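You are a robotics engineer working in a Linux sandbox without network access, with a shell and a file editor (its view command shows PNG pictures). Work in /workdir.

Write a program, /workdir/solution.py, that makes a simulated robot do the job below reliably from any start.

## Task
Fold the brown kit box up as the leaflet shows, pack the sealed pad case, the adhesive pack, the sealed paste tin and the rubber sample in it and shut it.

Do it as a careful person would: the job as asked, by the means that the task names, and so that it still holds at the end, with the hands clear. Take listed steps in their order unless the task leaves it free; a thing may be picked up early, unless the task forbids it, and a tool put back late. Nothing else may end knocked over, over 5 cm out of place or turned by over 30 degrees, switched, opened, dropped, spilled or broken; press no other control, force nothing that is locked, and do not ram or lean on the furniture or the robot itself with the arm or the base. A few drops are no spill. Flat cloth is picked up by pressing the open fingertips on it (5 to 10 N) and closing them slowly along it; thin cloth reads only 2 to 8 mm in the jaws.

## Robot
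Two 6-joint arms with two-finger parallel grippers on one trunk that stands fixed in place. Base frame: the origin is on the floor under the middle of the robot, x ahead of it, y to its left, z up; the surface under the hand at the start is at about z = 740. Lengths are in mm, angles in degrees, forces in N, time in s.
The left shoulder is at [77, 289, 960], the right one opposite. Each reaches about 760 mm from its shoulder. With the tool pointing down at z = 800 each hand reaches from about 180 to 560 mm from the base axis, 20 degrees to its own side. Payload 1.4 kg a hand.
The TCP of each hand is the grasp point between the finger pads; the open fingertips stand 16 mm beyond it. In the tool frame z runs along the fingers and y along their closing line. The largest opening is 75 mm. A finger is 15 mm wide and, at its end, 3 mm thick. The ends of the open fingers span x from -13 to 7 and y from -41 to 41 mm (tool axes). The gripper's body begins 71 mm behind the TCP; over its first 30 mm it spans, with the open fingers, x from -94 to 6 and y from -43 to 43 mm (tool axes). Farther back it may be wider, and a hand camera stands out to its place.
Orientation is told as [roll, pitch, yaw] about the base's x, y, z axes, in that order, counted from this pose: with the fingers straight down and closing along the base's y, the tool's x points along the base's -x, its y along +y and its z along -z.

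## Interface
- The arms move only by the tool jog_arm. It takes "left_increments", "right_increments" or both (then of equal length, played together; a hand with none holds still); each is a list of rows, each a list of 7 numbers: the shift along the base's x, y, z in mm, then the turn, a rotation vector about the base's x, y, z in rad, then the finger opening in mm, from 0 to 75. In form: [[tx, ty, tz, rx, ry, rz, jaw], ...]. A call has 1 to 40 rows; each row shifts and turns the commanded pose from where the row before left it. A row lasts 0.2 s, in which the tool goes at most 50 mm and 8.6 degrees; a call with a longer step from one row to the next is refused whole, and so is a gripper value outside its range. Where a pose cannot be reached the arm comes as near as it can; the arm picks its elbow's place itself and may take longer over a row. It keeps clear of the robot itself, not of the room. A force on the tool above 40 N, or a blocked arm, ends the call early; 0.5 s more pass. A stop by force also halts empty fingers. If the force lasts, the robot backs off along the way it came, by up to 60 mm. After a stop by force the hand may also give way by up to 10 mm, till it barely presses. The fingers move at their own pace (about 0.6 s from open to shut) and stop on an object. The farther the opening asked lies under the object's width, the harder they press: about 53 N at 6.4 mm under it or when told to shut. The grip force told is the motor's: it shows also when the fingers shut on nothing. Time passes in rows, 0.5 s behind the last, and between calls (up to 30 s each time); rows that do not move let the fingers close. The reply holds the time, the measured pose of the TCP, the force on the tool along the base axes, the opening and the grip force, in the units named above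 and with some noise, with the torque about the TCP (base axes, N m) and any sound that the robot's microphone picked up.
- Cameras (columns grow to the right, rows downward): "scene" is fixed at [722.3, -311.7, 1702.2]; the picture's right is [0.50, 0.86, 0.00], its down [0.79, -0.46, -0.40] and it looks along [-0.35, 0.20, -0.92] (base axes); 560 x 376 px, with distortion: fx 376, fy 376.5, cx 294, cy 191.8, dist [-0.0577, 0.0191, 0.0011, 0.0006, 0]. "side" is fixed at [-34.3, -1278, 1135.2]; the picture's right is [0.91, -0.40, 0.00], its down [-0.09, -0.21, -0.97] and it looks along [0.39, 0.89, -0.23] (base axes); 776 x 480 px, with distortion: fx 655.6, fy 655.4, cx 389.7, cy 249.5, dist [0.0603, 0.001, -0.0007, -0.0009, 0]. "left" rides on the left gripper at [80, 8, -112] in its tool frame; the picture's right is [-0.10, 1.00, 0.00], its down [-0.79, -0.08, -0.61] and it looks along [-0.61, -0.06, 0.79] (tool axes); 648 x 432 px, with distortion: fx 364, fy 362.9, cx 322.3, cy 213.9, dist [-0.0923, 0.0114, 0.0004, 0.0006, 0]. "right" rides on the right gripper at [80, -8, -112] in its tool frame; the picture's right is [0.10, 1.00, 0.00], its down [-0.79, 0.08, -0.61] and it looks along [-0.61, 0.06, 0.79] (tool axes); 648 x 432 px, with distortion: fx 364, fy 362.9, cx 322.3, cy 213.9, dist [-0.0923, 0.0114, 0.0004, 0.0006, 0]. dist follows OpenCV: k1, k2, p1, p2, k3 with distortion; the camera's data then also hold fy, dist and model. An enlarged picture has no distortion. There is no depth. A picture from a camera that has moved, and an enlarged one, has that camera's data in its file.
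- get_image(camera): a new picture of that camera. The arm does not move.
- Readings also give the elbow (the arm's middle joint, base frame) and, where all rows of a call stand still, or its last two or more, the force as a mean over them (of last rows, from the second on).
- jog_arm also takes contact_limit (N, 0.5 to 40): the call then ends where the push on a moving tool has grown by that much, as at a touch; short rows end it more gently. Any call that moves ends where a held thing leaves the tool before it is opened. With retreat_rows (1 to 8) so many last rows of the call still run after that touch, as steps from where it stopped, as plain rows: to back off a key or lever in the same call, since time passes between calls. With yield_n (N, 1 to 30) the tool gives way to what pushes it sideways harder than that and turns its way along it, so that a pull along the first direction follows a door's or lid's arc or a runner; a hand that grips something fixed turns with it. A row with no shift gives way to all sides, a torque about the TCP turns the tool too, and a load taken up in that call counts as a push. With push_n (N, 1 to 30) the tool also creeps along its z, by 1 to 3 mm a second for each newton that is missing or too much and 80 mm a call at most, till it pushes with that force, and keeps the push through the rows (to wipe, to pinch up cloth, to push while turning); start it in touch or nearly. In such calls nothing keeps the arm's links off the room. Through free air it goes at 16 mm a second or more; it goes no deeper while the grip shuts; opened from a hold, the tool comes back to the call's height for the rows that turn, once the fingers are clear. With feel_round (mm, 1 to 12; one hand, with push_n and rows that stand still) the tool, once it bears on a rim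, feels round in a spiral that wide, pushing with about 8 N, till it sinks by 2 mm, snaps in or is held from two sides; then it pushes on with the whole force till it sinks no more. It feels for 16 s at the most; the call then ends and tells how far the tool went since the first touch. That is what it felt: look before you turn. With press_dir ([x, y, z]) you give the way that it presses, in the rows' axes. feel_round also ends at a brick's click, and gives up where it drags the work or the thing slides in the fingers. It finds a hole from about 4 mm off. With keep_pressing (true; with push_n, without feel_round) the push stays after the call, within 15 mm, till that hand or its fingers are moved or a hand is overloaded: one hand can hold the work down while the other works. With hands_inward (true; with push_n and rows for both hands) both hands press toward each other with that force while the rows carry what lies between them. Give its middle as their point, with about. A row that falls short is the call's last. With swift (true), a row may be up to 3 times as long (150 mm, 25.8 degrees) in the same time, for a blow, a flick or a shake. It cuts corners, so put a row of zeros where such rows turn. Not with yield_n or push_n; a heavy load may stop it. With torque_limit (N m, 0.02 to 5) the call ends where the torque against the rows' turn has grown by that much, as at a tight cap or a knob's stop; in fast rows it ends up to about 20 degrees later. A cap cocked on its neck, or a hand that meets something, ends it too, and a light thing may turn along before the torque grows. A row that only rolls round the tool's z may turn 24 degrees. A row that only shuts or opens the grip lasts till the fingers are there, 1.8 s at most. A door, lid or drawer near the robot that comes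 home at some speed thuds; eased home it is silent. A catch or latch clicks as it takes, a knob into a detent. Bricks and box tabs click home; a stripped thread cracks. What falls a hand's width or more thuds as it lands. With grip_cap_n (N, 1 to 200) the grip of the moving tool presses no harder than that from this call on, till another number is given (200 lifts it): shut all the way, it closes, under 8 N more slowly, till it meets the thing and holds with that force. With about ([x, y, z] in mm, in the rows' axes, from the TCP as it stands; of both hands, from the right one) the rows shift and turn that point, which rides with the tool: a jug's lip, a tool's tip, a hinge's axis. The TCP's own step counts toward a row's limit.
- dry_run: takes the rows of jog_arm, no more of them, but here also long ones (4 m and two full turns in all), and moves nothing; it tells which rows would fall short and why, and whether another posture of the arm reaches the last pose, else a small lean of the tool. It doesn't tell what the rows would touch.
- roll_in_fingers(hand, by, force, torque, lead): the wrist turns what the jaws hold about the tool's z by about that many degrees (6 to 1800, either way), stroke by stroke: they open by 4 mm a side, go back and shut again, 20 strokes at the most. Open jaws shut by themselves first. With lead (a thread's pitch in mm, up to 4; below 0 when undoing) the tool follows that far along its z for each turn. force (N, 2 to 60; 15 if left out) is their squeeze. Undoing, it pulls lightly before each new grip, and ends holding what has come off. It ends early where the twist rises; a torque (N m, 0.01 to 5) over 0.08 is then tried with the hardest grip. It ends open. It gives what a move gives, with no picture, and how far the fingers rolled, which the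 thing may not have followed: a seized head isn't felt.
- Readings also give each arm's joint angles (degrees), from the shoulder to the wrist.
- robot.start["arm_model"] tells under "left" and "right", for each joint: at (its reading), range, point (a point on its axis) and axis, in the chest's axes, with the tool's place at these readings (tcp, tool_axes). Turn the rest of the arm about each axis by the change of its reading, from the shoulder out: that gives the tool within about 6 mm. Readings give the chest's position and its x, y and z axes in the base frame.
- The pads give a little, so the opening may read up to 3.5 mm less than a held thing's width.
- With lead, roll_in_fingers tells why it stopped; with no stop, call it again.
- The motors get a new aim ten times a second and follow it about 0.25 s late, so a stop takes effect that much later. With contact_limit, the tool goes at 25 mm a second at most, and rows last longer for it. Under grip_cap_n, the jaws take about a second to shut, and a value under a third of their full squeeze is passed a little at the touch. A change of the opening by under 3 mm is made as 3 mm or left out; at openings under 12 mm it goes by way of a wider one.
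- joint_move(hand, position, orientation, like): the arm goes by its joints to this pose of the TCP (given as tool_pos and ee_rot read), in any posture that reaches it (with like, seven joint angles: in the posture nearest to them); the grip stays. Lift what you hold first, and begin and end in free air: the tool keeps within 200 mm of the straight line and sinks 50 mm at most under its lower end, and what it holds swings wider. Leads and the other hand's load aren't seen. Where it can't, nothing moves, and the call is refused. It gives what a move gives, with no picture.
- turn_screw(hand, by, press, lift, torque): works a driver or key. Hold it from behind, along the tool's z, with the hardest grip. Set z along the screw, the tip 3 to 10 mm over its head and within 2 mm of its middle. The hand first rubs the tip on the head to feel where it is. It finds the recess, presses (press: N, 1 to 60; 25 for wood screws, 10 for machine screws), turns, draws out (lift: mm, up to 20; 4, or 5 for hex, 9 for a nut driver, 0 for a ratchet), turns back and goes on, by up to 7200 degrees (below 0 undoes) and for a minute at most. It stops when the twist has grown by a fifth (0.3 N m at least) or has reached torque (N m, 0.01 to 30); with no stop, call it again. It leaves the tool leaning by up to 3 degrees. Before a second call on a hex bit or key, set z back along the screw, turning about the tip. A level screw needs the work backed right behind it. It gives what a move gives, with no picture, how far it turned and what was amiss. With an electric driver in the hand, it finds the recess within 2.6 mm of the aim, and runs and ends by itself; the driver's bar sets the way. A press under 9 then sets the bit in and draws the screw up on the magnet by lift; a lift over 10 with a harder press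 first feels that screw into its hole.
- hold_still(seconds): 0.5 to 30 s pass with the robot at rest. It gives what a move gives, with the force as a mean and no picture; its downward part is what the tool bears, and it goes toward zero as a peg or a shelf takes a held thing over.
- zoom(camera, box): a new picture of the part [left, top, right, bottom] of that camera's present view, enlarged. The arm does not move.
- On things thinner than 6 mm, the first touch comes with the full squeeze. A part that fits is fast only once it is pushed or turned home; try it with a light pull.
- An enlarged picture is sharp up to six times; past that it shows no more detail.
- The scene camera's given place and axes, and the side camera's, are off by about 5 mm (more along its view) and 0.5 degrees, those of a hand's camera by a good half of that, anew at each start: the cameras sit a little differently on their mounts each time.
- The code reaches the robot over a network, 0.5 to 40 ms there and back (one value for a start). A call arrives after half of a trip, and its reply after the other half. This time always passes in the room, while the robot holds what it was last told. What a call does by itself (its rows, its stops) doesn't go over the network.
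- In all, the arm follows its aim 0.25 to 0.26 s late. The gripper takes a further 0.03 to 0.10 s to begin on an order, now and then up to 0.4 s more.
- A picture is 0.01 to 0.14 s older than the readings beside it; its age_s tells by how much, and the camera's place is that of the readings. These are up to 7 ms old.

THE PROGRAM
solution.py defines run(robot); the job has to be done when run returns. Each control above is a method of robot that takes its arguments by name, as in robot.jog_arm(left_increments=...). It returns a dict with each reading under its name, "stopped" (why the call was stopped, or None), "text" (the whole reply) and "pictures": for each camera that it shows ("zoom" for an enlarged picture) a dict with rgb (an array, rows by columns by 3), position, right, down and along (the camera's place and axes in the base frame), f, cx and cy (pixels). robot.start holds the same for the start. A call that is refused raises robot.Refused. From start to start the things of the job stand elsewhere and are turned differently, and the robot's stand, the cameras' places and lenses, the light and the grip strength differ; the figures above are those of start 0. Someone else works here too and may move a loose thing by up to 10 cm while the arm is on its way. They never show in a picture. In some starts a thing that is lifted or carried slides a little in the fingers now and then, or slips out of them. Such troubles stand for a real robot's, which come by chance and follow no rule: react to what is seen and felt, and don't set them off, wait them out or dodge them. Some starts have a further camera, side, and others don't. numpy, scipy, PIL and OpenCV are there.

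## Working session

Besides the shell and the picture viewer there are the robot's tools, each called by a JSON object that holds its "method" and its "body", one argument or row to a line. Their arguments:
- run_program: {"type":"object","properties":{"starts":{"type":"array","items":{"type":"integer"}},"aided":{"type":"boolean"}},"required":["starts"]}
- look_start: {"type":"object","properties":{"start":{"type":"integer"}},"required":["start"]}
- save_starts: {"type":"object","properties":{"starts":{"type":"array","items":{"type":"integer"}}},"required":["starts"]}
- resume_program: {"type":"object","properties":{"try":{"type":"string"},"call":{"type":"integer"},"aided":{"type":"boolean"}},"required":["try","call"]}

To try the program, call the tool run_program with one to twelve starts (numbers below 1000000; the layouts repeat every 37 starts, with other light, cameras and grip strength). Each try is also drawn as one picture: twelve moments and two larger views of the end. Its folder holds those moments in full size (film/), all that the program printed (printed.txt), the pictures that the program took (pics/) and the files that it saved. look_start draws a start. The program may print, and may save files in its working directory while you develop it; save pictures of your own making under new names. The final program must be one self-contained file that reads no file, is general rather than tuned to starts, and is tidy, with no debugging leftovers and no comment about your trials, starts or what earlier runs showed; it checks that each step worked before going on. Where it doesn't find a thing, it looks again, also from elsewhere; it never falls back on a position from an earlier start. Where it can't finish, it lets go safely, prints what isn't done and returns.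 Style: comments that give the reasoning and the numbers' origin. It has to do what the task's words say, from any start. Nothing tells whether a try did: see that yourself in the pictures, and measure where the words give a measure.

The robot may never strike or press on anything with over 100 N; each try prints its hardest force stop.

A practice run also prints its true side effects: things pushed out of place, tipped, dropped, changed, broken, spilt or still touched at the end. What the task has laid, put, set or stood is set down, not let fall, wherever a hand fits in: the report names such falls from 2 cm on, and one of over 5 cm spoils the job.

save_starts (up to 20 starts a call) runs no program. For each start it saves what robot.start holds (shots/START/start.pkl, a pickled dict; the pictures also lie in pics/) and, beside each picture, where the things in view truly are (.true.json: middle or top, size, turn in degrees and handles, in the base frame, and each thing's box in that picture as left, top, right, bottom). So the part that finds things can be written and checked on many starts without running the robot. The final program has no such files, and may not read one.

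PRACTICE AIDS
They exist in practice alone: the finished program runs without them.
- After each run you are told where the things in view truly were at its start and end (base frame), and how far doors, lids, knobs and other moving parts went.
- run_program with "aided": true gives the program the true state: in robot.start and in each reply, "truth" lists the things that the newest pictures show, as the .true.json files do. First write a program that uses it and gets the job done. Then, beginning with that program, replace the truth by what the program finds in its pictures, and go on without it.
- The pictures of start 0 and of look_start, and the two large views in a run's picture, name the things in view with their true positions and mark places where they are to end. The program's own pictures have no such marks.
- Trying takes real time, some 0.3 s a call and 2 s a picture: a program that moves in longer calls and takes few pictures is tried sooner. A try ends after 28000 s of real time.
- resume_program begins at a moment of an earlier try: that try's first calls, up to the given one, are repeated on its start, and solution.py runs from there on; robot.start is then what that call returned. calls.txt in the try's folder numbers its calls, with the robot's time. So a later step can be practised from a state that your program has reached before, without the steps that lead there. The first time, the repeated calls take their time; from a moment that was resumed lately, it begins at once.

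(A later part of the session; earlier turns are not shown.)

```bash
cd /workdir; cat src/9b_lid.py src/9z_run.py src/6_job.py
```

```text
# ---------------------------------------------------------------- the lid, with two hands

LID = 163.    # from its crease to the flap's
LID_PARTS = 'back', 'lid', 'flap', 'near wing', 'far wing'
TILT = 28.    # lifts the lid's end above the rack


def across(box, roll, lean):
    """Tool axes with the fingers closing along v. A roll tips the hand toward the lid, a lean away from the robot."""
    return box.axes @ turn(roll * EX) @ turn(lean * EY) @ DOWN


def lid_key(box, lean, back, lid, radius, roll, force, off=0.):
    """The shut fingers push on the lid's outside. While they are steeper than the lid, its end rests on them."""
    folds = {'back': back, 'lid': lid}
    R, t = box.folded(folds).frames()['lid']
    steeper = max(100 - roll - back - lid, 0)
    off += (LID - radius) * sin(steeper) / cos(steeper) + 2.5 * abs(cos(roll + back + lid - 90))
    return Key(t + R @ [0, PANELS['lid'].pivot[1] - radius, -off], across(box, roll, lean), 0, wrench_at(force * R[:, 2]), folds)


def tilt_keys(box, lean):
    """Over the front wall, astride it, shut on it, and tipped about its foot."""
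    R, p, tipped = across(box, 0, lean), box.point(0, 83.2, 24), Box(box.pose, box.angles, TILT)
    return [Key(p + 60 * UP, R, 50), Key(p, R, 50), Key(p, R, 5, wrench_at(-4 * UP)),
            Key(tipped.point(0, 83.2, 24), across(tipped, 0, lean), 5, wrench_at(-4 * UP))]


def raise_keys(box, lean, flat):
    """Under the lifted end of the lid with the hand rolled `flat`, round till the back wall meets the ears,
    and gently back. The lid's own crease gives some 10 degrees on the way."""
    box = Box(box.pose, box.angles, TILT)
    under = lid_key(box, lean, -4, 0, 145, flat, 0, 8)
    keys = [under._replace(p=under.p - 60 * box.axes[:, 1]), under]
    keys += [lid_key(box, lean, back, 8, 145, np.interp(back, [10, 45], [flat, 58]), 1.6) for back in np.linspace(0, 88, 7)]
    return keys + [lid_key(box, lean, back, lid, 140, 58, force, off) for back, lid, force, off in
                   ((90, 15, 2.2, 0), (85, 12, 1, 0), (60, 10, .5, 0), (40, 6, 0, 0), (40, 6, 0, 25))]


def plan_raise(room, box, floor, name):
    def left_margin(lean, need):
        return room.margin('left', tilt_keys(box, lean), FRONT_PARTS, need, room.parked('right'), box)

    def right_margin(grip, need):
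        return room.margin('right', raise_keys(box, *grip), LID_PARTS, need, room.arms['left'].shape(tilt_keys(box, left)[-1]),
                           Box(box.pose, box.angles, TILT))

    left, score = room.best([(abs(lean + 10) / 10, lean) for lean in (0, -15, -30)], left_margin, floor)
    if left is None:
        return None, floor
    right, other = room.best([(abs(grip[0] + 30) / 10, grip) for grip in product((-22, -30, -38), (84, 76))], right_margin, floor)
    return right and (left, right), min(score, other)


def lift_lid(rig, left, right):
    """The left hand holds the box tipped up by its front wall while the right one raises back wall and lid."""
    room = rig.room
    if arrive(rig, 'left', tilt_keys(room.box, left)[0]):
        box = room.box
        hold, push = tilt_keys(box, left), raise_keys(box, *right)
        with rig.backing_off(*HANDS):
            rig.move('left', hold[1:2])
            rig.move('left', hold[2:3], 4, rest=3)
            if not 6 < rig.arms['left'].gap < 12:
                raise Stopped('the front wall was not caught')
            rig.move('left', hold[3:], 8, rest=2)
            room.box = Box(box.pose, box.angles, TILT)
            rig.travel('right', push[0], 1)
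            rig.belief.folded('back', 40, 10)
            rig.belief.folded('lid', 8, 8)
            rig.move('right', push[1:10], 10)
            rig.wait(6)
            rig.move('right', push[10:], 14)
            room.box = room.box.folded({'back': 40, 'lid': 6})
            rig.park('right')
            rig.move('left', hold[2:3], 8)
            rig.move('left', hold[1:2], rest=2)
            rig.move('left', hold[:1])
        rig.belief.moved(12)
        recognise(rig, 'right', LID_PARTS[:2], ((0, 0), (20, 5), (40, 5), (58, 15)), 3)


def raise_lid(rig):
    """The back ears are looked at anew, as the work since may have pushed one out."""
    for _ in range(3):
        if rig.room.box.angles['back'] > 30:
            return
        for ear in BACK_EARS:
            rig.belief.folded(ear, rig.room.box.angles[ear], 8)
        inspect(rig, 'right', *BACK_EARS)
        fold_ears(rig)
        lift_lid(rig, *make_room(rig, plan_raise, 'lid'))
    raise Trouble('the lid does not stay up')


def stop_keys(box, lean):
    """The shut fingers stand against the front wall, high up, so that the box can neither slide nor tip."""
    R, p = across(box, -42, lean), box.point(0, 90, 38)
    return [Key(p - 50 * R[:, 2], R, 0), Key(p, R, 0)]


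def shut_keys(box, lean):
    """The front fingertip stands the lid up, slides down it, and carries it over until the wings are in.
    The other one then comes down on the back wall, and the two hold the corner between them."""
    def key(back, lid, radius, force, gap=0., off=0.):
        one = lid_key(box, lean, back, lid, radius, 40, force, off)
        gap = (box.local(one.p)[1] + 88) / cos(40) if gap is None else gap
        return one._replace(p=one.p - gap / 2 * one.R[:, 1], jaw=gap, wrench=wrench_at(one.wrench[:3], gap / 2 * one.R[:, 1]))

    back, lid = box.angles['back'], box.angles['lid']
    if back + lid < 100:
        keys = [key(back, lid, 135, 0, off=30), key(back, lid, 135, 0), key(max(80, back), lid + 8, 135, 1), key(88, lid + 10, 55, 1.5)]
    else:
        keys = [key(back, lid, 55, 0, off=30), key(back, lid, 55, 0)]
    keys.insert(0, keys[0]._replace(p=keys[0].p - 45 * keys[0].R[:, 2]))
    return keys + [key(90, max(42, lid), 50, 2, 20), key(90, max(42, lid), 50, 2, 75), key(90, 62, 50, 1.8, 75), key(90, 62, 50, 1.8, None)]


def tuck_keys(box, lean, slip=0.):
    """One fingertip folds the flap past square while the other one brings the lid down, until the flap's edge
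    is behind the front wall. The hand then rolls the first one out, and presses the lid home with the second.
    `slip` shifts all that toward the front wall."""
    gap, radius, start = 58, 32, box.angles['flap']

    def key(lid, flap, off=0., roll=None, press=1.):
        folds = {'back': 90, 'lid': lid, 'flap': flap}
        frames = box.folded(folds).frames()
        (R, t), (top, corner) = frames['flap'], frames['lid']
        if roll is None:
            tip = t + R @ [0, PANELS['flap'].pivot[1] - radius, 0]
            axes = across(box, 90 - lid - np.degrees(np.arcsin((tip - corner) @ top[:, 2] / gap)), lean)
            push = min(3.5 * max(flap - start, 0), crease_moment(flap)) / radius * .85
        else:
            axes, push = across(box, roll, lean), 0
            tip = corner + top @ [0, PANELS['lid'].pivot[1] - 108, 0] + gap * axes[:, 1]
        lever = gap / 2 * axes[:, 1]
        return Key(tip - lever + off * UP + slip * box.axes[:, 1], axes, gap,
                   wrench_at(push * R[:, 2], lever) + wrench_at(press * top[:, 2], -lever), folds)

    return ([key(62, start, 40, press=0), key(62, start, 5, press=0), key(63, 70, press=0), key(65, 85, press=0), key(68, 106)]
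            + [key(72, 110), key(78, 108), key(80, 98, roll=-8, press=2), key(84, 94, roll=2, press=3)]
            + [key(90, 90, off, 7, press) for off, press in ((2, 4), (5, 0), (40, 0))])


def plan_shut(room, box, floor, name):
    def left_margin(lean, need):
        return min(room.margin('left', keys(box, lean), FRONT_PARTS + LID_PARTS, need, room.parked('right'), box)
                   for keys in (tuck_keys, stop_keys))

    def right_margin(lean, need):
        keys = shut_keys(box, lean)
        return min(room.margin('right', keys, LID_PARTS, need, room.arms['left'].shape(stop_keys(box, left)[-1]), box) + 4,
                   room.margin('right', keys[-1:], LID_PARTS, need, room.arms['left'].shape(tuck_keys(box, left)[5]), box))

    leans = [(abs(lean + 10) / 10, lean) for lean in (0, -15, -28)]
    left, score = room.best(leans, left_margin, floor)
    if left is None:
        return None, floor
    right, other = room.best(leans, right_margin, floor)
    return (None if right is None else (left, right)), min(score, other)


def tuck_lid(rig, left, right):
    """The box weighs next to nothing, so each hand in turn takes up the other one's push."""
    room = rig.room
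    if arrive(rig, 'left', stop_keys(room.box, left)[0]):
        stop, push = stop_keys(room.box, left), shut_keys(room.box, right)
        with rig.backing_off(*HANDS):
            rig.move('left', stop[1:], 6, rest=1)
            rig.travel('right', push[0], 1)
            rig.belief.folded('back', 89, 2)
            rig.belief.folded('lid', 60, 10)
            rig.belief.moved(4)
            rig.move('right', push[1:], 8, rest=2, brace=.8)
            rig.move('left', stop[:1])
            rig.believe()
            rig.travel('left', tuck_keys(room.box, left)[0], 1)
            rig.look('left')
            if room.box.angles['lid'] < 50:
                raise Stopped('the wings catch on the side walls')
            box = room.box
            tuck = tuck_keys(box, left)
            rig.move('left', tuck[1:2], rest=1)
            rig.move('left', tuck[2:5], 6, rest=2, brace=.6)
            rig.belief.folded('flap', 106, 8)
            rig.belief.folded('lid', 68, 3)
            rig.belief.moved(3)
            rig.look('left')
            slip = np.clip(room.box.angles['flap'] - 104, -16, 16) * .4    # a degree is 0.56 mm at the fingertip
            tuck = tuck_keys(box, left, slip)
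            rig.move('left', tuck[5:10], 6, rest=5, brace=.6)
            rig.move('left', tuck[10:])
            rig.move('right', [Key(push[-1].p - 70 * push[-1].R[:, 2], push[-1].R, push[-1].jaw)])
            for name, angle, spread in (('back', 87, 4), ('lid', 88, 14), ('flap', 75, 20)):
                rig.belief.folded(name, angle, spread)
        rig.belief.moved(10)
        recognise(rig, 'right', LID_PARTS[:2], ((40, 5), (52, 25), (70, 40), (85, 58), (88, 76), (88, 94)), 2)


def shut_lid(rig):
    """With its flap anywhere but inside, the lid springs up by 15 degrees or more."""
    for _ in range(5):
        tuck_lid(rig, *make_room(rig, plan_shut, 'lid'))
        if rig.room.box.angles['back'] > 82 and rig.room.box.angles['back'] + rig.room.box.angles['lid'] > 174:
            return
    raise Trouble('the lid does not stay shut')


# ---------------------------------------------------------------- the job

STEPS = (('find the blank', survey), ('raise the side walls', raise_sides), ('fold the ears in', fold_ears),
         ('roll the front wall over', fold_front), ('fold the wings and the flap', fold_wings),
         ('raise the lid', raise_lid), ('pack the four things', pack), ('shut the lid', shut_lid))


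def clear_hands(rig):
    for hand in HANDS:
        with suppress(Trouble, rig.robot.Refused):
            if rig.arms[hand].jaw < 75 or rig.arms[hand].wrench.any():
                rig.escape(hand)
    for hand in HANDS:
        with suppress(Trouble, rig.robot.Refused):
            rig.park(hand)


def attempt(rig, step):
    """Each step starts from what it sees, so one that went wrong can be begun again. Returns the last trouble."""
    trouble = None
    for tried in range(4):
        rig.room.unrest = 2. * tried
        try:
            if isinstance(trouble, NoRoom):
                put_aside(rig)
            return step(rig)
        except (Trouble, rig.robot.Refused) as error:
            print('Beginning the step anew:', error)
            trouble = error
            clear_hands(rig)
            rig.belief.moved(10)
            rig.look('scene')
    return trouble


def run(robot):
    rig = Rig(robot)
    for i, (_, step) in enumerate(STEPS):
        trouble = attempt(rig, step)
        if trouble:
            print(f'Stopped: {trouble}. Not done:', ', '.join(name for name, _ in STEPS[i:]))
            return
    clear_hands(rig)
    print('The box is folded, packed and shut.')


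# ---------------------------------------------------------------- finding the blank

def view_key(room, hand, point, spin=0, tilt=0, side=0):
    """A pose over `point`, turned against the arm's plane as asked. If there is no room for that, the
    hand comes toward its shoulder and looks out from there."""
    toward = (shoulder(hand) - point) * [1, 1, 0]
    azimuth = azimuth_of(hand, point)
    for share in np.arange(0, 1, .05):
        key = Key(point + toward * share / 2, tool(0, 40 * share, azimuth) @ DOWN @ tool(azimuth + spin, tilt, azimuth + side), 75)
        if room.margin(hand, [key]) > 10:
            return key
    return None


def inspect(rig, hand, *names, sure=2., states=()):
    """Looks from where most is learnt, until these creases are known to `sure` degrees. If the first look
    leaves one in doubt, it may be anywhere."""
    room, seen = rig.room, False
    rig.believe()
    for tried in range(4):
        if tried == 2 and not seen:
            rig.park(hand)
            hand = OTHER[hand]
        arm = rig.arms[hand]
        middle = np.mean([room.box.crease(name)[0] for name in names] or [room.box.origin], 0) * [1, 1, 0] + TABLE * UP
        views, fit = [], None
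        for dx, dy, z, spin, tilt, side in room.random.uniform([-120, -120, 75, -100, 0, 0], [80, 120, 190, 100, 40, 360], (90, 6)):
            p = middle + [dx, dy, z]
            key = Key(p, tool(azimuth_of(hand, p) + spin, tilt, side), 75)
            q, slack = link_angles(hand, key.p, key.R, arm.cal)
            if slack > 25 and (q > Q_LOW + 8).all() and (q < Q_HIGH - 8).all():
                views.append((rig.belief.doubt_after(hand, key) + np.abs(q - arm.goal).max() / 120, key))
        for _, key in sorted(views, key=lambda view: view[0]):
            if room.margin(hand, [key], need=10) > 10 and rig.route(hand, key)[0] > 0:
                rig.travel(hand, key, 1)
                fit = rig.look(hand, states=states)
                break
        if fit and all(rig.belief.doubt(name) < sure and (seen or not fit.astray[list(PANELS).index(name)]) for name in names):
            return
        seen = seen or fit is not None
        states = states or [{name: angle} for name in names for angle in (5, 30, 55, 80, 105)]
    if not seen:
        raise Trouble('the box is not to be seen')


def recognise(rig, hand, names, rows, sure):
    """After work that may have ended anywhere along these rows of angles. The scene camera looks first,
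    so that the hand knows what to keep clear of."""
    states = [dict(zip(names, row)) for row in rows]
    rig.believe()
    for parked in (OTHER[hand], hand):
        rig.park(parked)
    rig.look('scene', states=states)
    inspect(rig, hand, *names, sure=sure, states=states)


def spot(rig, picture, names=KINDS, leeway=1.):
    """Notes where the things in this picture lie, and returns their names. Where one lies, the leaflet does not stand."""
    found, room = set(), rig.room
    for name in names:
        thing = find_thing(picture, *rig.belief.camera(picture), name, TABLE, leeway)
        if thing is not None:
            if np.abs(room.box.local(thing.middle)).max() < 88:
                thing = find_thing(picture, *rig.belief.camera(picture), name, FLOOR, 2 * leeway) or thing
            room.things[name] = thing
            behind = thing.rim()[thing.rim()[:, 0] > room.bench.back - 5, 1].min(initial=np.inf)
            room.bench = room.bench._replace(end=np.clip(behind - 15, room.bench.right + 510, room.bench.end))
            found.add(name)
    return found


def survey(rig):
    """Finds the blank, and calibrates each arm on it: six views that turn every wrist joint both ways."""
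    room, belief = rig.room, rig.belief
    pictures = [rig.picture(camera, rig.robot.start['pictures'][camera]) for camera in ('scene', 'right')]
    belief.search(pictures, 230, 56)
    for picture in pictures:
        belief.update(picture)
    rig.believe()
    room.bench = find_bench([(picture, *belief.camera(picture)) for picture in pictures], room.box)
    for hand in ('right', 'left'):
        rig.park(OTHER[hand])
        seen = 0
        for spin, tilt, side, v, z in ((0, 0, 0, 0, 150), (70, 20, 60, 20, 130), (30, 30, 0, -20, 120),
                                       (-30, 25, -70, 0, 130), (-75, 15, -40, 20, 110), (0, 20, 80, 30, 100)):
            key = view_key(room, hand, room.box.point(-50, v + 20 * SIDE[hand], z), spin, tilt, side)
            if key is not None:
                rig.travel(hand, key, 2)
                pictures.append(rig.picture(hand))
                seen += rig.look(hand, pictures[-1]) is not None
        if seen < 4:
            raise Trouble(f'the {hand} camera did not find the blank')
    rig.travel('left', view_key(room, 'left', room.box.origin + [-60, 270, 200]), 1)
    close = spot(rig, rig.picture('left'))
    rig.park('left')
    pictures.append(rig.picture('scene'))
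    rig.look('scene', pictures[-1])
    spot(rig, pictures[-1], set(KINDS) - close)
    room.bench = room.bench._replace(**dict(zip(('edge', 'back'), find_bench(
        [(picture, *rig.belief.camera(picture)) for picture in pictures], room.box))))
```

```bash
cd /workdir; cat dev/lg.sh dev/f1.py dev/dbg2.py; cat src/4b_things.py
```

```text
# lg.sh run start [width]: compact log
sed 's/|.*=>/=>/; s/'"'"'//g; s/right/R/g; s/left/L/g; s/, /,/g' /workdir/runs/$1_start$2/log.txt | grep -v '^CK\|^ *look.*~' | cut -c1-${3:-130}

def traced(f,what):
    def g(b,*a):
        p0=tpose(b); mv=b.move; print(f.__name__,*[x.name+str(x.pose.round()) if isinstance(x,Thing) else round(x) if isinstance(x,float) else x for x in a],'n%d'%b.robot.n,b.room.box.pose.round(),end='\n    ')
        def move(h,ks,*x,**k):
            try: mv(h,ks,*x,**k)
            finally: print(h[0]+'%.0f'%b.arms[h].gap,what(b),end=' | ')
        b.move=move
        try: return f(b,*a)
        finally: del b.move; print('=>',what(b),'d',*(tpose(b)-p0).astype(int),'t%.0f'%b.robot.t)
    return g
def LID_(b): return hs(b,'back','lid','flap')
lift_lid=traced(lift_lid,LID_); tuck_lid=traced(tuck_lid,LID_); roll_front=traced(roll_front,lambda b:hs(b,'front','top','inner'))
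_carry=traced(carry,lambda b:'')
def tthing(b,n):
    t=b.robot.T.get(n) or b.robot.T.get('sealed '+n); return np.r_[t['centre'],t.get('yaw',0)].round() if t else None
def carry(b,thing,*a):
    t0=tthing(b,thing.name); r=_carry(b,thing,*a); print('    true',t0,'->',tthing(b,thing.name),'hoped',r.pose.round()); return r
_mr=make_room
def make_room(b,planner,*a,**k):
    t=time.process_time()
    try: return _mr(b,planner,*a,**k)
    except Trouble: print('   no room at',b.room.box.pose.round(),b.room.bench,{short(k):round(v) for k,v in b.room.box.angles.items() if v>3}); raise
    finally: t=time.process_time()-t; t>25 and print('   cpu',planner.__name__,round(t))
def run(robot):
    b=rig(robot); DBG['errs']=1; done=b.extra.setdefault('done',0)
    try:
        for i,(what,step) in list(enumerate(STEPS))[done:globals().get('LAST',9)]:
            trouble=attempt(b,step)
            if trouble: ck(b,'fail'); say('STOP',what,trouble); break
            b.extra['done']=i+1; print('==',what,ang(b),b.room.box.pose.round(),tpose(b).round()); ck(b,str(i+1))
        else:
            clear_hands(b); b.picture('scene'); say('DONE',ang(b))
        zoom_at(b,'scene',b.room.box.point(0,0,30),220)
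    except Exception: say(traceback.format_exc()[-900:]); ck(b,'fail')
    dump()

import pickle,base64,time,zlib,sys
np.set_printoptions(precision=1,suppress=True,linewidth=200)
TN={'right side':'near','left side':'far','right front ear':'near front ear','right back ear':'near back ear','left front ear':'far front ear','left back ear':'far back ear',
 'front wall':'front','wall top':'top','inner wall':'inner','back wall':'back','lid':'lid','lid flap':'flap','right lid wing':'near wing','left lid wing':'far wing'}
DBG=dict(trace=None,looks=False)
import builtins,traceback
cv2.setNumThreads(1)
LOGF=open('log.txt','w')
def print(*a,**k): builtins.print(*a,**k,file=LOGF); LOGF.flush()
def say(*a): print(*a); builtins.print(*a)
class Counted:
    def __init__(s,r,n0): s._r=r; s.n=n0; s.start=r.start; s.Refused=r.Refused; s.T={}; s.note(r.start)
    def note(s,rep):
        s.now={t['name']:t for t in rep.get('truth',[])}; s.T.update(s.now); s.t=rep.get('time_s',getattr(s,'t',0))
        for k,v in rep.items():
            if 'sound' in k or 'hear' in k or 'micro' in k: print('   SOUND',k,v,s.t)
    def __getattr__(s,k):
        f=getattr(s._r,k)
        def g(**kw):
            s.n+=1; rep=f(**kw); s.note(rep); return rep
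        return g
def hinges(b,now=False): return {TN[n[14:]]:t['now'] for n,t in (b.robot.now if now else b.robot.T).items() if 'now' in t and n[14:] in TN}
def short(n): return ''.join(w[0] for w in n.split()) if ' ' in n else n
def ang(b,*names):
    d=hinges(b); return ' '.join('%s=%.0f'%(short(n),d[n]) for n in (names or [n for n in HINGES if abs(d.get(n,0))>1.5]) if n in d)
def errs(b):
    d=hinges(b,True); a=b.room.box.angles.get
    return ' '.join('%s:%.0f/%.0f~%.0f'%(short(n),a(n),d[n],b.belief.doubt(n)) for n in d if abs(a(n)-d[n])>3.5 and abs(a(n)-d[n])>1.5*b.belief.doubt(n))
def ck(b,name):
    pickle.dump(dict(n=b.robot.n,t=b.robot.t,a={h:b.arms[h].__dict__ for h in HANDS},T=b.robot.T,x=b.belief.x,P=b.belief.P,loose=b.belief.loose,clicks=b.clicks,bench=tuple(b.room.bench),extra=getattr(b,'extra',{}),things={k:t.__dict__ for k,t in b.room.things.items()}),open('ck_%s.pkl'%name,'wb')); print('CK',name,b.robot.n,'t%.0f'%b.robot.t)
def restore(b,st):
    b.arms={}; b.clicks=st.get('clicks',0); b.extra=st['extra']
    for h in HANDS: b.arms[h]=Arm.__new__(Arm); b.arms[h].adrift=False; b.arms[h].__dict__.update(st['a'][h])
    b.room=Room(b.arms); b.belief=Belief(); b.belief.x,b.belief.P=st['x'],st['P']; b.belief.loose=st.get('loose',b.belief.loose); b.room.bench=Bench(*(*st['bench'],st['bench'][2]+580)[:4]); b.believe()
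    for k,d in st.get('things',{}).items(): b.room.things[k]=Thing.__new__(Thing); b.room.things[k].__dict__.update({'packed':d['middle'][2]-d['size'][2]/2>741,**d})
def rig(robot):
    sts=[pickle.loads(zlib.decompress(base64.b64decode(c))) for c in ([CK] if isinstance(CK,str) else CK or [])]
    def off(st):
        if 't' in st and 'time_s' in robot.start: return abs(st['t']-robot.start['time_s'])/3
        pics=robot.start.get('pictures',{})
        return min([norm(np.array(pics[h]['position'])-st['a'][h]['p']-st['a'][h]['R']@MOUNT[h][0]) for h in HANDS if h in pics] or [99]) if 'left_tool_pos' not in robot.start else sum(norm(np.array(robot.start[h+'_tool_pos'])-st['a'][h]['p']+st['a'][h]['R']@TIP) for h in HANDS)
    st=min(sts,key=off) if sts else None
    if len(sts)>1: print('ck off',[round(off(s),1) for s in sts])
    r=Counted(robot,st['n'] if st else 0)
    if st is None:
        b=Rig(r); b.extra={}; return b
    b=Rig.__new__(Rig); b.robot=r; b.reply=robot.start; r.T={**st['T'],**r.T}; restore(b,st)
    return b
_send,_update,_look=Rig.send,Belief.update,Rig.look
def _s(b,h,*a,**k):
    try: _send(b,h,*a,**k)
    except Stopped as e: print('  !',b.robot.n,sys._getframe(2).f_code.co_name,str(e).replace('stopped in row','r').replace(' hand','')[:75]); raise
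    finally:
        t=DBG['trace'] and DBG['trace'](b)
        if t: print('  ',t)
LOG=[]
def _u(bel,pic,*a,**k):
    x,P=bel.x.copy(),bel.P.copy(); f=_update(bel,pic,*a,**k); LOG.append((pic.camera,pic.links,np.packbits(pic.free>0),x,P.astype(np.float32),bel.x.copy(),DBG.get('n'))); return f
_picture=Rig.picture
def _p(b,*a,**k): p=_picture(b,*a,**k); DBG['n']=(p.position,hinges(b,True)); return p
def _l(b,cam,*a,**k):
    f=_look(b,cam,*a,**k); e=errs(b)
    if DBG['looks'] or f is None or e and DBG.get('errs'): print('   look',b.robot.n,cam,'%.2f'%f.share if f else 'FAILED',e)
    return f
def dump(): open('looks.pkl','wb').write(zlib.compress(pickle.dumps(LOG)))
Rig.send,Belief.update,Rig.look,Rig.picture=_s,_u,_l,_p
CAMS={}
def zoom_at(b,cam,P,half):
    if cam not in CAMS: CAMS[cam]=b.robot.get_image(camera=cam)['pictures'][cam]
    pic=CAMS[cam]; C=(P-pic['position'])@np.stack([pic['right'],pic['down'],pic['along']],1); u,v=pic['f']*C[:2]/C[2]+[pic['cx'],pic['cy']]; w=half*pic['f']/C[2]; a=pic['rgb'].shape[0]/pic['rgb'].shape[1]
    return b.robot.zoom(camera=cam,box=[float(u-w),float(v-w*a),float(u+w),float(v+w*a)])['pictures']['zoom']
def state(b,h,name):
    A=b.arms[h]; p,R=A.pose(); o,ax=b.room.box.crease(name); out,up=cross(UP,ax),UP; e=R[:,1]*np.sign(R[:,1]@out); i=p-e*A.gap/2-o
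    return 'r%.0f i%.0f,%.0f gap%.1f g%.0f F%.0f a%.0f'%(atan(e@up,e@out),-i@out,i@up+1.5,A.gap,A.grip,-A.force()[2],hinges(b).get(name,np.nan))
def tipzoom(b,h,out,half=22,both=False):
    A=b.arms[h]; R=A.pose()[1]; s=0 if both else np.sign(R[:,1]@out); place,axes=MOUNT[h]; pic=b.robot.start.get('pictures',{}).get(h) or dict(f=364,cx=322,cy=214)
    C=(np.array([0,s*A.gap/2,-4.])-place)@axes; u,v=pic['f']*C[:2]/C[2]+[pic['cx'],pic['cy']]; w=half*pic['f']/C[2]
    b.robot.zoom(camera=h,box=[float(u-w),float(v-w*2/3),float(u+w),float(v+w*2/3)])

MODE=[0]
def tpose(b):
    t=b.robot.T.get('brown kit box'); return np.r_[t['centre'][:2],wrap(t['yaw']+180)] if t and 'yaw' in t else np.zeros(3)
def logged(f,label,what):
    def g(b,*a):
        p0=tpose(b); S=[]; mv=b.move
        def move(h,*x,**k):
            try: mv(h,*x,**k)
            finally: A=b.arms[h]; S.append('%.0f/%.0f/%s'%(A.gap,A.grip,what(b,a,p0)))
        b.move=move
        try: return f(b,*a)
        finally: del b.move; print(label(*a),'|',*S,'=>',what(b,a,p0),'d',*np.round(tpose(b)-p0).astype(int),'t%.0f'%b.robot.t)
    return g
def hs(b,*n): d=hinges(b); return ','.join('%.0f'%d.get(k,np.nan) for k in n)
pinch=logged(pinch,lambda n,k,*g:'%s %s %s'%(k.__name__,short(n),g),lambda b,a,p:hs(b,*(('front','top','inner') if a[0]=='top' else a[:1])))
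shift=logged(shift,lambda g,grip:'shift %s %s'%(g.round(),grip),lambda b,a,p:hs(b,a[1][0]))
fold_ear=logged(fold_ear,lambda n,g,pin:'ear %s %s %s'%(short(n),g,pin),lambda b,a,p:hs(b,a[0],PANELS[a[0]].parent)+',y%.0f'%(tpose(b)-p)[2])
def truthify(b,*names):
    d=hinges(b)
    for n in names or d: b.belief.folded(n,d[n],1.5)
    b.belief.moved(4); b.believe()
def mv(b,h,ks,*a,**k):
    for _ in range(3):
        try: return b.move(h,ks,*a,**k)
        except Stopped as e:
            print(str(e)[:70])
            if 'held thing' not in str(e): return
def closeview(b,h,P,want,n=1500):
    """pose whose camera sees P from about direction `want` (from P to camera)"""
    rg=np.random.default_rng(0); arm=b.arms[h]; place,axes=MOUNT[h]; out=[]
    for dx,dy,z,spin,tilt,side in rg.uniform([-150,-200,0,-180,0,0],[150,50,150,180,45,360],(n*4,6)):
        p=P+[dx,dy,z]; R=tool(spin,tilt,side); c=p+R@place; C=(P-c)@(R@axes)
        if C[2]<50 or abs(C[0]/C[2])>.6 or not -.45<C[1]/C[2]<.1: continue
        d=norm(c-P); out.append((d+600*(1-(c-P)@want/d),Key(p,R,75)))
    for s,k in sorted(out,key=lambda o:o[0]):
        if b.room.margin(h,[k],need=15)>15 and b.route(h,k)[0]>8: print('view',round(s)); return k
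def hz(b,h,P,half):
    pic=b.picture(h); eye,axes=b.belief.camera(pic); C=(P-eye)@axes; u,v=364*C[:2]/C[2]+[322,214]; w=half*364/C[2]
    b.robot.zoom(camera=h,box=[float(u-w),float(v-w*2/3),float(u+w),float(v+w*2/3)])
def H(b): d=hinges(b); return ','.join('%.1f'%d[k] for k in ('front','top','inner','near','far','near front ear','far front ear'))


# ---------------------------------------------------------------- seeing the things and the bench

# Sizes as measured in pictures. A hue is the direction of (log R/G, log G/B) from the bench's grey,
# and `tint` about half its length; the card lies at 45 degrees, between the tin and the pack.
Kind = namedtuple('Kind', 'size round hue leeway tint')
KINDS = {'pad case': Kind((62, 46, 18), False, 223, 25, .13), 'adhesive pack': Kind((75, 32, 20), False, 82, 20, .3),
         'paste tin': Kind((46, 46, 19), True, 2, 20, .22), 'rubber sample': Kind((40, 40, 18), True, 145, 25, .19)}
COMPASS = np.stack([cos(np.arange(0, 360, 15)), sin(np.arange(0, 360, 15))], 1)


class Thing:
    def __init__(self, name, pose, foot=TABLE):
        self.name, self.pose, self.size = name, np.array(pose, float), np.array(KINDS[name].size, float)
        self.middle = np.array([*pose[:2], foot + self.size[2] / 2])
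        self.axes, self.packed = turn(pose[2] * UP), foot > TABLE

    def riding(self, before, box):
        """Where it is once the box that it stands in has moved."""
        return Thing(self.name, [*box.point(*before.local(self.middle))[:2], self.pose[2] + box.pose[2] - before.pose[2]], FLOOR)

    def rim(self, level=0.):
        """Points round its side: at the top for level 1, at the foot for -1."""
        rim = COMPASS if KINDS[self.name].round else COMPASS / np.abs(COMPASS).max(1, keepdims=True)
        return self.middle + np.c_[rim, np.full(len(rim), level)] * self.size / 2 @ self.axes.T

    def distance(self, points):
        local = (points - self.middle) @ self.axes
        out = np.abs(local) - self.size / 2
        if KINDS[self.name].round:
            out = np.stack([norm(local[..., :2]) - self.size[0] / 2, out[..., 2]], -1)
        return norm(np.maximum(out, 0)) + np.minimum(out.max(-1), 0)


def patches(picture, name):
    """The outlines of the patches that have this thing's colour."""
    kind, colour = KINDS[name], -np.diff(picture.logs)
    grey = (norm(colour) < .15) & (picture.light > np.log(60)) & (picture.free > 0)
    colour = colour - (np.median(colour[grey], 0) if grey.any() else 0)
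    like = (np.abs(wrap(atan(colour[..., 1], colour[..., 0]) - kind.hue)) < kind.leeway) & (norm(colour) > kind.tint)
    like = cv2.morphologyEx((like & (picture.free > 0)).astype(np.uint8), cv2.MORPH_CLOSE, np.ones((5, 5)))
    outlines = cv2.findContours(like, cv2.RETR_EXTERNAL, cv2.CHAIN_APPROX_SIMPLE)[0]
    return [outline[:, 0].astype(float) for outline in outlines if cv2.contourArea(outline) > 25]


def on_level(picture, pixel, eye, axes, z):
    ray = axes @ [*((pixel - picture.centre) / picture.f), 1]
    return eye + ray * (z - eye[2]) / min(ray[2], -.05)


def find_thing(picture, eye, axes, name, foot=TABLE, leeway=1.):
    """Fits the thing's shape to each patch by how far both reach in 24 directions. Other things of its colour
    don't fit; nor, without more leeway, does the thing itself when it is partly hidden or lies on its side."""
    best = leeway, None
    for outline in patches(picture, name):
        reach = (outline @ COMPASS.T).max(0) + .5
        middle = on_level(picture, (outline.min(0) + outline.max(0)) / 2, eye, axes, foot + 10)
        pixel_mm = (middle - eye) @ axes[:, 2] / picture.f
        if not 30 < np.ptp(outline, axis=0).max() * pixel_mm < 120 or np.abs(middle[:2] - [430, 0]).max() > 480:
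            continue

        def misses(pose):
            thing = Thing(name, pose, foot)
            seen = (np.r_[thing.rim(1), thing.rim(-1)] - eye) @ axes
            miss = ((picture.f * seen[:, :2] / seen[:, 2:] + picture.centre) @ COMPASS.T).max(0) - reach
            return miss - np.clip(miss.mean(), -1, 1)    # blur swells or shrinks a patch by a pixel

        for yaw in [0] if KINDS[name].round else [0, 45, 90, 135]:
            fit = least_squares(misses, [*middle[:2], yaw], diff_step=1e-4, max_nfev=15)
            miss = np.sqrt(np.mean(fit.fun ** 2)) / (.8 + 1 / pixel_mm)
            if miss < best[0]:
                best = miss, Thing(name, fit.x, foot)
    return best[1]


def find_step(views, box, image, xs, ys):
    """The steps in `image` along lines across the bench, as the median over each line, where neither
    card nor arms cover it."""
    points = np.stack(np.broadcast_arrays(xs[:, None], ys, TABLE), -1)
    bare = np.min(list(box.distances(points).values()), 0) > 12
    steps = []
    for picture, eye, axes in views:
        before, behind = (picture.pixels(points + dx * EX, eye, axes) for dx in (-5, 5))
        seen = bare & (np.minimum(sample(picture.free, before), sample(picture.free, behind)) > .99)
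        steps.append(np.where(seen, sample(image(picture), behind) - sample(image(picture), before), np.nan))
    steps = [line[~np.isnan(line)] for line in np.concatenate(steps, 1)]
    return np.array([np.median(line) if len(line) > 10 else 0. for line in steps])


def find_bench(views, box):
    """The bench's edge shows as a step in brightness, and the leaflet's foot, 347 mm behind it, as one
    in colour. Both run across in front of the robot."""
    x, y = box.pose[:2]
    xs = np.arange(x - 215, x - 90, 2)
    edge = np.abs(find_step(views, box, lambda picture: picture.light, xs, np.arange(y - 330, y + 300, 6)))
    foot = find_step(views, box, lambda picture: picture.tan, xs + 347, np.arange(y - 130, y + 130, 4))
    edge = xs[(np.sqrt(edge) + 2 * np.sqrt(foot.clip(0))).argmax()]
    return Bench(edge, edge + 347, y - 350, y + 230)
```

```bash
cd /workdir; sh dev/lg.sh 102 38 170 | head -150
```

```text
== find the blank  [ 488. -230.   19.] [ 487. -228.   19.]
shift [ 424. -239.   19.] (floor,0,-66,60,0,60,70) => nan d -53 -6 2 t74
Lift far (R,0,-1,40) => 14 d -3 0 1 t97
Climb far (R,0,-1,59) => 87 d 5 1 0 t128
Lift near (R,-60,1,40) => 19 d -1 0 0 t150
Climb near (R,-60,1,34) => 72 d -1 0 0 t185
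shift [ 425. -242.    0.] (near,0,1,0) => 72 d -5 -7 -21 t203
Lift top (R,-50,1,40) => -0,12,1 d 0 3 0 t222
Lift top (R,-50,1,40) => -0,19,0 d 0 2 0 t240
== raise the side walls top=19 near=71 far=86 ffe=-12 fbe=-12 [ 428. -238.    0.] [ 429. -235.    1.]
ear fbe (R,1,0) (-35,125,0,25,-60) => 92,87,y0 d 0 0 0 t290
ear ffe (R,1,15) (-35,125,45,55,-35) => 85,87,y0 d 1 0 0 t344
shift [ 462. -235.   10.] (near,0,1,0) => 62 d 81 7 9 t373
shift [ 482. -235.    9.] (near,0,1,0) => 72 d -25 -10 0 t401
ear nfe (R,-1,0) (72,125,-45,55,-90) => 84,72,y-1 d -2 0 -1 t447
ear nbe (R,-1,0) (-35,125,0,25,-60) => 92,72,y-1 d -1 -1 -1 t495
== fold the ears in top=18 near=72 nfe=84 nbe=92 far=86 ffe=85 fbe=92 [ 483. -241.    8.] [ 483. -239.    8.]
shift [ 465. -196.    0.] (near,0,1,0) => 72 d -18 43 -8 t531
roll_front (-55,-28) (-50,1,-30) (74,0,20,-90,18) n251 [ 465. -198.   -0.]
    r75 -0,18,0 | r2 -0,18,0 | r2 -0,18,0 | l0 -0,18,0 | l0 -0,18,0 | l0 7,34,7 | l0 14,39,8 | l0 40,30,5 | l0 62,29,4 | l16 88,28,4 | l36 90,35,6 | l39 90,56,11 | l33 90
l23 90,98,59 | l24 90,98,60 | l14 90,74,97 | l9 90,71,109 | r2 90,71,109 | r75 90,72,108 | r75 90,72,108 | r0 90,72,108 | r0 90,72,108 | r0 90,73,108 |    SOUND heard cli
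l10 90,86,94 | l13 90,87,92 | l35 90,88,91 | r0 90,88,91 | l35 90,88,91 |    look 298 L 0.98 top:80/88~2 inner:108/91~1
=> 90,88,91 d 3 -3 -1 t623
== roll the front wall over front=90 top=91 inner=88 near=89 nfe=90 nbe=92 far=89 ffe=90 fbe=92 [ 469. -201.   -1.] [ 468. -199.   -1.]
Lift nw (R,0,1,34) => 16 d -1 0 0 t686
Climb nw (R,0,1,28) => 68 d -1 2 0 t723
Flatten nw (R,0,1,30) => 95 d 2 0 0 t763
shift [ 426. -186.   -1.] (near,0,1,0) => 90 d -42 9 1 t780
Lift fw (R,-30,-1,40) => 17 d 0 0 0 t804
Climb fw (R,-30,-1,59) => 88 d 4 -2 0 t839
Lift flap (R,0,-1,40) => 16 d 0 -2 0 t863
Climb flap (R,0,-1,2) => 52 d -2 11 1 t892
== fold the wings and the flap front=90 top=91 inner=88 flap=52 near=90 nfe=90 nbe=92 nw=94 far=89 ffe=90 fbe=92 fw=82 [ 430. -182.    1.] [ 428. -181.    1.]
lift_lid -30 (-38,84) n449 [ 429. -182.    1.]
    l50 0,-0,52 | l9 -0,-0,52 | l9 -2,-0,52 | r0 -2,14,47 | r0 -2,1,46 | l9 40,1,46 | l50 38,1,46 | l50 38,1,46 |    look 466 scene 0.97 flap:51/46~1 fw:87/82~1 back:33/3
=> 38,-0,46 d 6 -1 0 t948
== raise the lid front=90 top=90 inner=89 back=38 flap=46 near=90 nfe=90 nbe=92 nw=94 far=89 ffe=90 fbe=92 fw=82 [ 433. -181.    1.] [ 434. -182.    1.]
shift [405. -85.   1.] (near,0,1,0) => 90 d -29 97 0 t982
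carry pad case[616.  25.   3.] False L 42 46 -9 pad case[443. -55. 271.] 271 n485 [403. -84.   1.]
    l72  =>  d 0 0 0 t1020
    true [615.  25. 749.   4.] -> [444. -52. 752. -82.] hoped [444. -56. 271.]
carry adhesive pack[528.  97.  76.] False L 35 32 -92 adhesive pack[ 366. -124.  518.] 338 n511 [405. -83.   1.]
    l58  =>  d -1 -1 -1 t1071
    true [528. 100. 750.  77.] -> [ 360. -126.  753.  155.] hoped [ 364. -126.  518.]
carry paste tin[693.  94.   1.] True L 48 46 -18 paste tin[485. 100. 338.] 338 n547 [402. -88.   0.]
    l74  =>  d 0 0 0 t1135
    true [696.  97. 749. -62.] -> [490. 102. 749. -66.] hoped [485. 100. 338.]
carry paste tin[489. 100.  19.] False L 15 46 -25 paste tin[361. -60. 315.] 315 n574 [401. -89.   0.]
    =>  d 0 0 0 t1150
    true [490. 102. 749. -66.] -> [490. 102. 749. -66.] hoped [489. 100.  19.]
carry paste tin[491.  95.  20.] True L 15 46 -25 paste tin[360. -60. 315.] 315 n582 [400. -89.   0.]
    l74  =>  d 0 -1 0 t1191
    true [490. 102. 749. -66.] -> [359. -54. 752. -85.] hoped [360. -60. 315.]
carry rubber sample[405.  74.  -5.] False R 25 40 47 rubber sample[ 440. -129.    0.] 0 n608 [400. -89.   0.]
    r65  | r65  | r39  | r38  | r38  |    look 621 R 0.97 fw:86/82~1
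r38  =>  d 0 0 0 t1250
    true [408.  78. 749. -39.] -> [ 441. -129.  752.  -86.] hoped [ 440. -129.    0.]
== pack the four things front=90 top=90 inner=89 back=38 flap=46 near=90 nfe=90 nbe=92 nw=94 far=89 ffe=90 fbe=92 fw=82 [399. -90.   0.] [404. -87.   0.]
tuck_lid -28 0 n637 [399. -90.   0.]
    l0 38,-1,46 | r58 91,40,46 | l0 91,40,46 |    look 646 L 0.81 flap:48/57~1 lid:33/40~1 back:95/91~1 nbe:93/99~1 fbe:91/96~0 fw:86/81~1
Backing off. the wings catch on the side walls
l74 91,40,62 | l75 91,40,53 | r75 91,35,53 | r75 91,34,53 |    look 653 scene 0.96 flap:48/52~1 lid:24/20~3
=> 44,20,52 d 2 21 2 t1316
tuck_lid -28 -15 n655 [402. -68.   2.]
l0 44,20,52 | r59 91,40,52 | l0 91,39,52 |    look 665 L 0.86 flap:60/55~3 lid:33/40~1 back:96/91~1 nbe:93/99~1 fbe:91/99~0 fw:86/80~1
Backing off. the wings catch on the side walls
l75 91,40,53 | l75 91,40,53 | r75 91,38,53 | r75 91,35,52 |    look 672 scene 0.97 flap:56/52~2
=> 44,20,52 d 4 19 5 t1397
tuck_lid -15 -15 n676 [405. -49.   6.]
l0 44,20,52 | r59 91,40,52 | l0 91,39,52 |    look 686 L 0.68 lid:27/40~1 back:100/91~1 nbe:93/100~1 fbe:92/100~0
Backing off. the wings catch on the side walls
l75 91,39,52 | l75 91,39,52 | r75 91,38,52 | r75 91,38,52 |    look 695 R 0.92 nbe:93/99~1 fbe:91/96~0
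=> 44,20,52 d 2 20 4 t1464
tuck_lid -15 -15 n695 [406. -31.  11.]
l0 44,20,52 | r58 91,40,52 | l0 91,40,52 |    look 705 L 0.68 lid:26/40~1 back:100/91~1 nbe:93/99~1 fbe:92/96~0
Backing off. the wings catch on the side walls
l74 91,40,53 | l75 91,40,53 | r75 91,35,52 | r75 90,34,52 |    look 714 R 0.91 fbe:92/96~0 nbe:93/99~1
=> 44,20,52 d 0 21 3 t1530
tuck_lid -15 -15 n714 [407.  -9.  13.]
l0 44,20,52 | r59 91,40,52 | l0 91,40,52 |    look 724 L 0.72 flap:51/69~1 lid:28/40~1 back:98/91~1 nbe:93/99~1 fbe:92/96~0
Backing off. the wings catch on the side walls
l74 90,40,79 | l74 91,40,61 | r75 91,40,53 | r75 91,37,53 |    look 733 R 0.88 flap:56/113~3
=> 42,19,67 d -20 21 -8 t1624
Beginning the step anew: the lid does not stay shut
tuck_lid 0 -15 n739 [388.  12.   6.]
    l0 42,19,67 | r58 91,40,67 | l0 91,40,67 |    look 748 L 0.84 flap:60/97~2 lid:24/40~1 back:99/91~1 top:90/86~0
Backing off. the wings catch on the side walls
l74 91,40,108 | l74 91,40,91 | r75 91,40,89 | r75 84,46,84 |    look 755 scene 0.90 top:90/86~0 inner:90/93~0
=> 44,21,67 d 6 16 4 t1694
tuck_lid -15 -15 n757 [395.  28.  10.]
l0 44,21,67 | r58 91,40,67 | l0 91,40,67 |    look 768 L FAILED lid:60/22~10 back:89/69~2 flap:63/82~1 top:90/85~0 inner:90/94~0
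l58 64,21,77 | l58 66,23,67 |    look 772 L FAILED lid:60/23~3 back:89/66~2 top:90/85~0
l58 56,20,90 | l58 56,20,67 | r58 45,20,67 |    look 779 scene FAILED top:90/85~0 inner:90/94~0
=> 55,29,67 d -30 89 6 t1806
tuck_lid 0 -15 n783 [366. 117.  17.]
l0 32,29,67 | r59 89,42,58 | l0 90,41,58 |    look 794 L FAILED lid:60/28~10 back:89/50~2 flap:82/67~2 nw:99/94~3 top:90/85~0 inner:90/94~0
l58 50,28,67 |    SOUND heard thud,thud,thud 1863.1
l58 50,28,67 |    look 798 L FAILED 
l58 50,28,67 | l58 50,28,67 | r59 50,28,67 |    look 805 scene FAILED 
   look 808 R FAILED 
   look 811 R FAILED 
   look 815 L FAILED 
   look 818 L FAILED 
=> 50,28,67 d -77 217 129 t1971
Beginning the step anew: the box is not to be seen
   look 821 scene FAILED 
tuck_lid 0 0 n821 [368. 118.  16.]
       look 824 L FAILED 
=> 50,28,67 d 0 0 0 t2002
== shut the lid front=90 top=85 inner=94 back=50 lid=28 flap=67 near=89 nfe=90 nbe=98 nw=94 far=89 ffe=90 fbe=96 fw=77 [368. 118.  16.] [291. 337. 145.]
DONE front=90 top=85 inner=94 back=50 lid=28 flap=67 near=89 nfe=90 nbe=98 nw=94 far=89 ffe=90 fbe=96 fw=77
```

```bash
cd /workdir; for s in 38 76 77 80 81 82 85 87 93 96 99 110; do echo "--- $s"; sh dev/lg.sh 102 $s 150 | grep -E ' (nw|fw|flap) \(|== fold the wings' | sed 's/front=.*flap/flap/; s/near=.*nw/nw/; s/far=.*fw/fw/'; done
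```

```text
--- 38
Lift nw (R,0,1,34) => 16 d -1 0 0 t686
Climb nw (R,0,1,28) => 68 d -1 2 0 t723
Flatten nw (R,0,1,30) => 95 d 2 0 0 t763
Lift fw (R,-30,-1,40) => 17 d 0 0 0 t804
Climb fw (R,-30,-1,59) => 88 d 4 -2 0 t839
Lift flap (R,0,-1,40) => 16 d 0 -2 0 t863
Climb flap (R,0,-1,2) => 52 d -2 11 1 t892
== fold the wings and the flap flap=52 nw=94 fw=82 [ 430. -182.    1.] [ 428. -181
--- 76
Lift fw (R,0,1,40) => 13 d 0 0 0 t712
Climb fw (R,0,-1,59) => 88 d 6 1 0 t746
Lift nw (R,30,1,40) => 18 d -1 1 0 t767
Lift flap (R,55,-1,40) => 20 d -1 -2 0 t788
Climb flap (R,55,-1,2) => 53 d 10 8 -1 t815
Climb nw (R,0,1,34) => 19 d 29 -3 1 t835
Climb nw (R,0,-1,34) => 19 d 0 0 0 t863
Climb nw (R,0,-1,34) => 13 d 22 6 3 t890
Lift nw (R,0,1,34) => 24 d -2 -1 -1 t914
Climb nw (R,0,1,40) => 42 d 15 3 1 t953
Climb nw (R,0,-1,34) => 67 d 1 -2 1 t990
Flatten nw (R,0,-1,35) => 72 d 3 3 2 t1025
Flatten nw (R,0,-1,30) => 91 d 1 0 1 t1063
== fold the wings and the flap flap=52 nw=91 fw=87 [418. -14.   4.] [421. -12.   4
--- 77
Lift fw (R,0,1,40) => 14 d 0 0 0 t654
Climb fw (R,-30,-1,56) => 86 d 6 0 0 t688
Lift nw (R,30,1,40) => 8 d -1 0 0 t710
Lift nw (R,30,1,40) => 22 d -1 1 0 t731
Climb nw (R,0,-1,40) => 75 d -4 1 0 t765
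Flatten nw (R,0,-1,40) => 95 d 2 -1 1 t802
Lift flap (R,55,-1,40) => 14 d 0 0 0 t847
Climb flap (R,0,-1,2) => 53 d 0 10 1 t879
== fold the wings and the flap flap=53 nw=95 fw=85 [402. -33.  -1.] [406. -38.  -1
--- 80
Lift nw (R,0,-1,40) => 18 d -1 0 0 t732
Lift fw (R,0,1,40) => 12 d 0 -1 0 t754
Lift fw (R,-30,1,40) => 25 d -1 0 0 t778
Climb fw (R,-30,1,59) => 88 d 3 -1 -1 t811
Climb nw (R,0,-1,34) => 71 d -8 2 1 t843
Flatten nw (R,0,-1,35) => 90 d 1 0 1 t879
Flatten nw (R,30,1,35) => 96 d 0 1 0 t920
Lift flap (R,55,-1,40) => 14 d -1 -3 0 t965
Climb flap (R,0,-1,2) => 52 d 4 14 0 t993
== fold the wings and the flap flap=52 nw=96 fw=87 [409.   4.   1.] [414.   8.   1
--- 81
Lift fw (R,-30,1,40) => 16 d 1 -1 1 t889
Climb fw (R,-30,-1,56) => 86 d 3 -1 0 t923
Lift nw (R,-30,-1,40) => 16 d -1 0 -1 t946
Climb nw (R,0,-1,40) => 75 d -3 -2 1 t998
Flatten nw (R,0,-1,40) => 95 d 0 -1 0 t1035
Lift flap (R,55,-1,40) => 20 d -1 -3 0 t1080
Climb flap (R,0,-1,2) => 33 d 1 12 1 t1100
Climb flap (R,0,-1,2) => 47 d -4 12 0 t1131
== fold the wings and the flap flap=47 nw=95 fw=86 [ 372. -146.    1.] [ 371. -148
--- 82
Lift nw (R,30,1,40) => 0 d 0 1 0 t3443
Lift fw (R,0,1,40) => 13 d -1 0 0 t3470
Lift fw (R,0,1,40) => 24 d 0 0 0 t3493
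Climb fw (R,30,1,59) => 48 d -8 4 -4 t3536
Climb fw (R,-30,-1,52) => 83 d -2 2 1 t3571
Climb fw (R,0,-1,52) => 84 d -2 1 1 t3601
Climb fw (R,0,-1,52) => 84 d -2 1 1 t3632
Lift flap (R,55,-1,40) => 17 d -2 6 0 t3681
Climb flap (R,0,-1,2) => 52 d -4 14 1 t3709
Lift nw (R,30,1,40) => 18 d -1 1 0 t3749
Climb nw (R,0,-1,40) => 18 d 0 0 0 t3754
Climb nw (R,0,-1,40) => 15 d 30 5 3 t3779
Lift nw (R,30,-1,40) => 26 d -1 0 0 t3803
Climb nw (R,0,1,28) => 45 d 10 5 3 t3841
Climb nw (R,30,-1,40) => 70 d 3 -1 1 t3910
Flatten nw (R,0,-1,40) => 95 d 3 0 1 t3946
== fold the wings and the flap flap=51 nw=95 fw=84 [379. -48.   2.] [397. -44.   2
--- 85
--- 87
Lift nw (R,-30,-1,40) => 17 d -1 -1 0 t923
Lift fw (R,-30,-1,40) => 18 d 0 0 0 t947
Climb fw (R,-30,-1,56) => 86 d 6 -3 0 t981
Climb nw (R,0,-1,34) => 13 d 13 5 4 t1006
Lift nw (R,0,-1,34) => 22 d -1 0 -1 t1030
Climb nw (R,30,1,34) => 72 d -1 1 1 t1066
Flatten nw (R,30,1,35) => 94 d 1 0 0 t1102
Lift flap (R,55,-1,40) => 21 d -1 -2 0 t1144
Climb flap (R,55,-1,2) => 54 d 4 9 0 t1174
== fold the wings and the flap flap=54 nw=94 fw=85 [ 436. -215.   -1.] [ 428. -220
--- 93
Lift fw (R,-30,1,40) => 8 d 0 0 0 t847
Lift fw (R,-30,-1,40) => 15 d -1 0 0 t873
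Climb fw (R,-30,-1,46) => 12 d -14 14 -4 t907
Lift nw (R,30,-1,40) => 4 d -1 0 0 t949
Climb fw (R,-30,-1,59) => 12 d 0 0 0 t970
Lift nw (R,30,-1,40) => 8 d -1 -1 0 t992
Lift nw (R,30,-1,40) => 21 d -1 -1 0 t1012
Climb nw (R,30,-1,34) => 71 d -2 0 0 t1048
Climb fw (R,-30,-1,56) => 12 d 0 0 0 t1078
Climb fw (R,-30,-1,56) => 86 d 2 -4 0 t1118
Flatten nw (R,30,-1,35) => 93 d 1 0 0 t1158
Lift flap (R,55,-1,40) => 17 d 0 -2 0 t1204
Climb flap (R,0,-1,2) => 53 d -1 9 0 t1236
== fold the wings and the flap flap=53 nw=93 fw=86 [ 416. -167.    1.] [ 425. -171
--- 96
Lift nw (R,0,1,40) => 17 d -1 0 0 t749
Lift flap (R,0,-1,40) => 16 d 0 -2 0 t771
Climb flap (R,0,-1,2) => 53 d -3 14 0 t800
Climb nw (R,0,1,34) => 71 d -1 1 1 t832
Flatten nw (R,0,1,35) => 90 d 2 1 1 t872
Lift fw (R,0,1,40) => 14 d 1 0 1 t923
Climb fw (R,0,-1,52) => 83 d 3 -2 0 t957
Climb fw (R,0,-1,52) => 84 d 2 -2 0 t986
Climb fw (R,0,-1,52) => 84 d 3 0 0 t1016
== fold the wings and the flap flap=52 nw=90 fw=84 [ 379. -174.    2.] [ 381. -171
--- 99
Lift nw (R,30,1,28) => 8 d 0 0 0 t880
Lift nw (R,0,-1,28) => 17 d -1 -1 0 t904
Climb nw (R,30,1,22) => 64 d 0 2 1 t942
Flatten nw (R,0,1,30) => 69 d 15 3 2 t1018
Lift flap (R,55,-1,40) => 12 d -1 -2 0 t1041
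Climb flap (R,55,-1,2) => 51 d 0 14 0 t1070
Flatten nw (R,0,1,30) => 86 d 5 3 1 t1129
Lift fw (R,0,-1,40) => 15 d -3 0 1 t1176
Climb fw (R,-30,-1,59) => 88 d 9 2 0 t1208
== fold the wings and the flap flap=51 nw=86 fw=88 [ 439. -130.    0.] [ 437. -134
--- 110
Lift fw (R,-30,1,40) => 20 d 2 -1 0 t1026
Climb fw (R,-30,1,52) => 83 d 6 2 -1 t1077
Climb fw (R,-30,1,52) => 85 d 4 0 0 t1102
Lift nw (R,30,-1,40) => 11 d -1 0 0 t1147
Lift nw (R,30,-1,40) => 26 d -1 -1 -1 t1170
Climb nw (R,30,1,34) => 72 d 0 5 1 t1203
Flatten nw (R,30,1,35) => 99 d 0 0 0 t1240
Lift flap (R,55,-1,40) => 22 d 0 0 1 t1298
Climb flap (R,0,-1,2) => 54 d 5 13 -1 t1328
== fold the wings and the flap flap=54 nw=99 fw=84 [ 417. -120.   -2.] [ 419. -115
```

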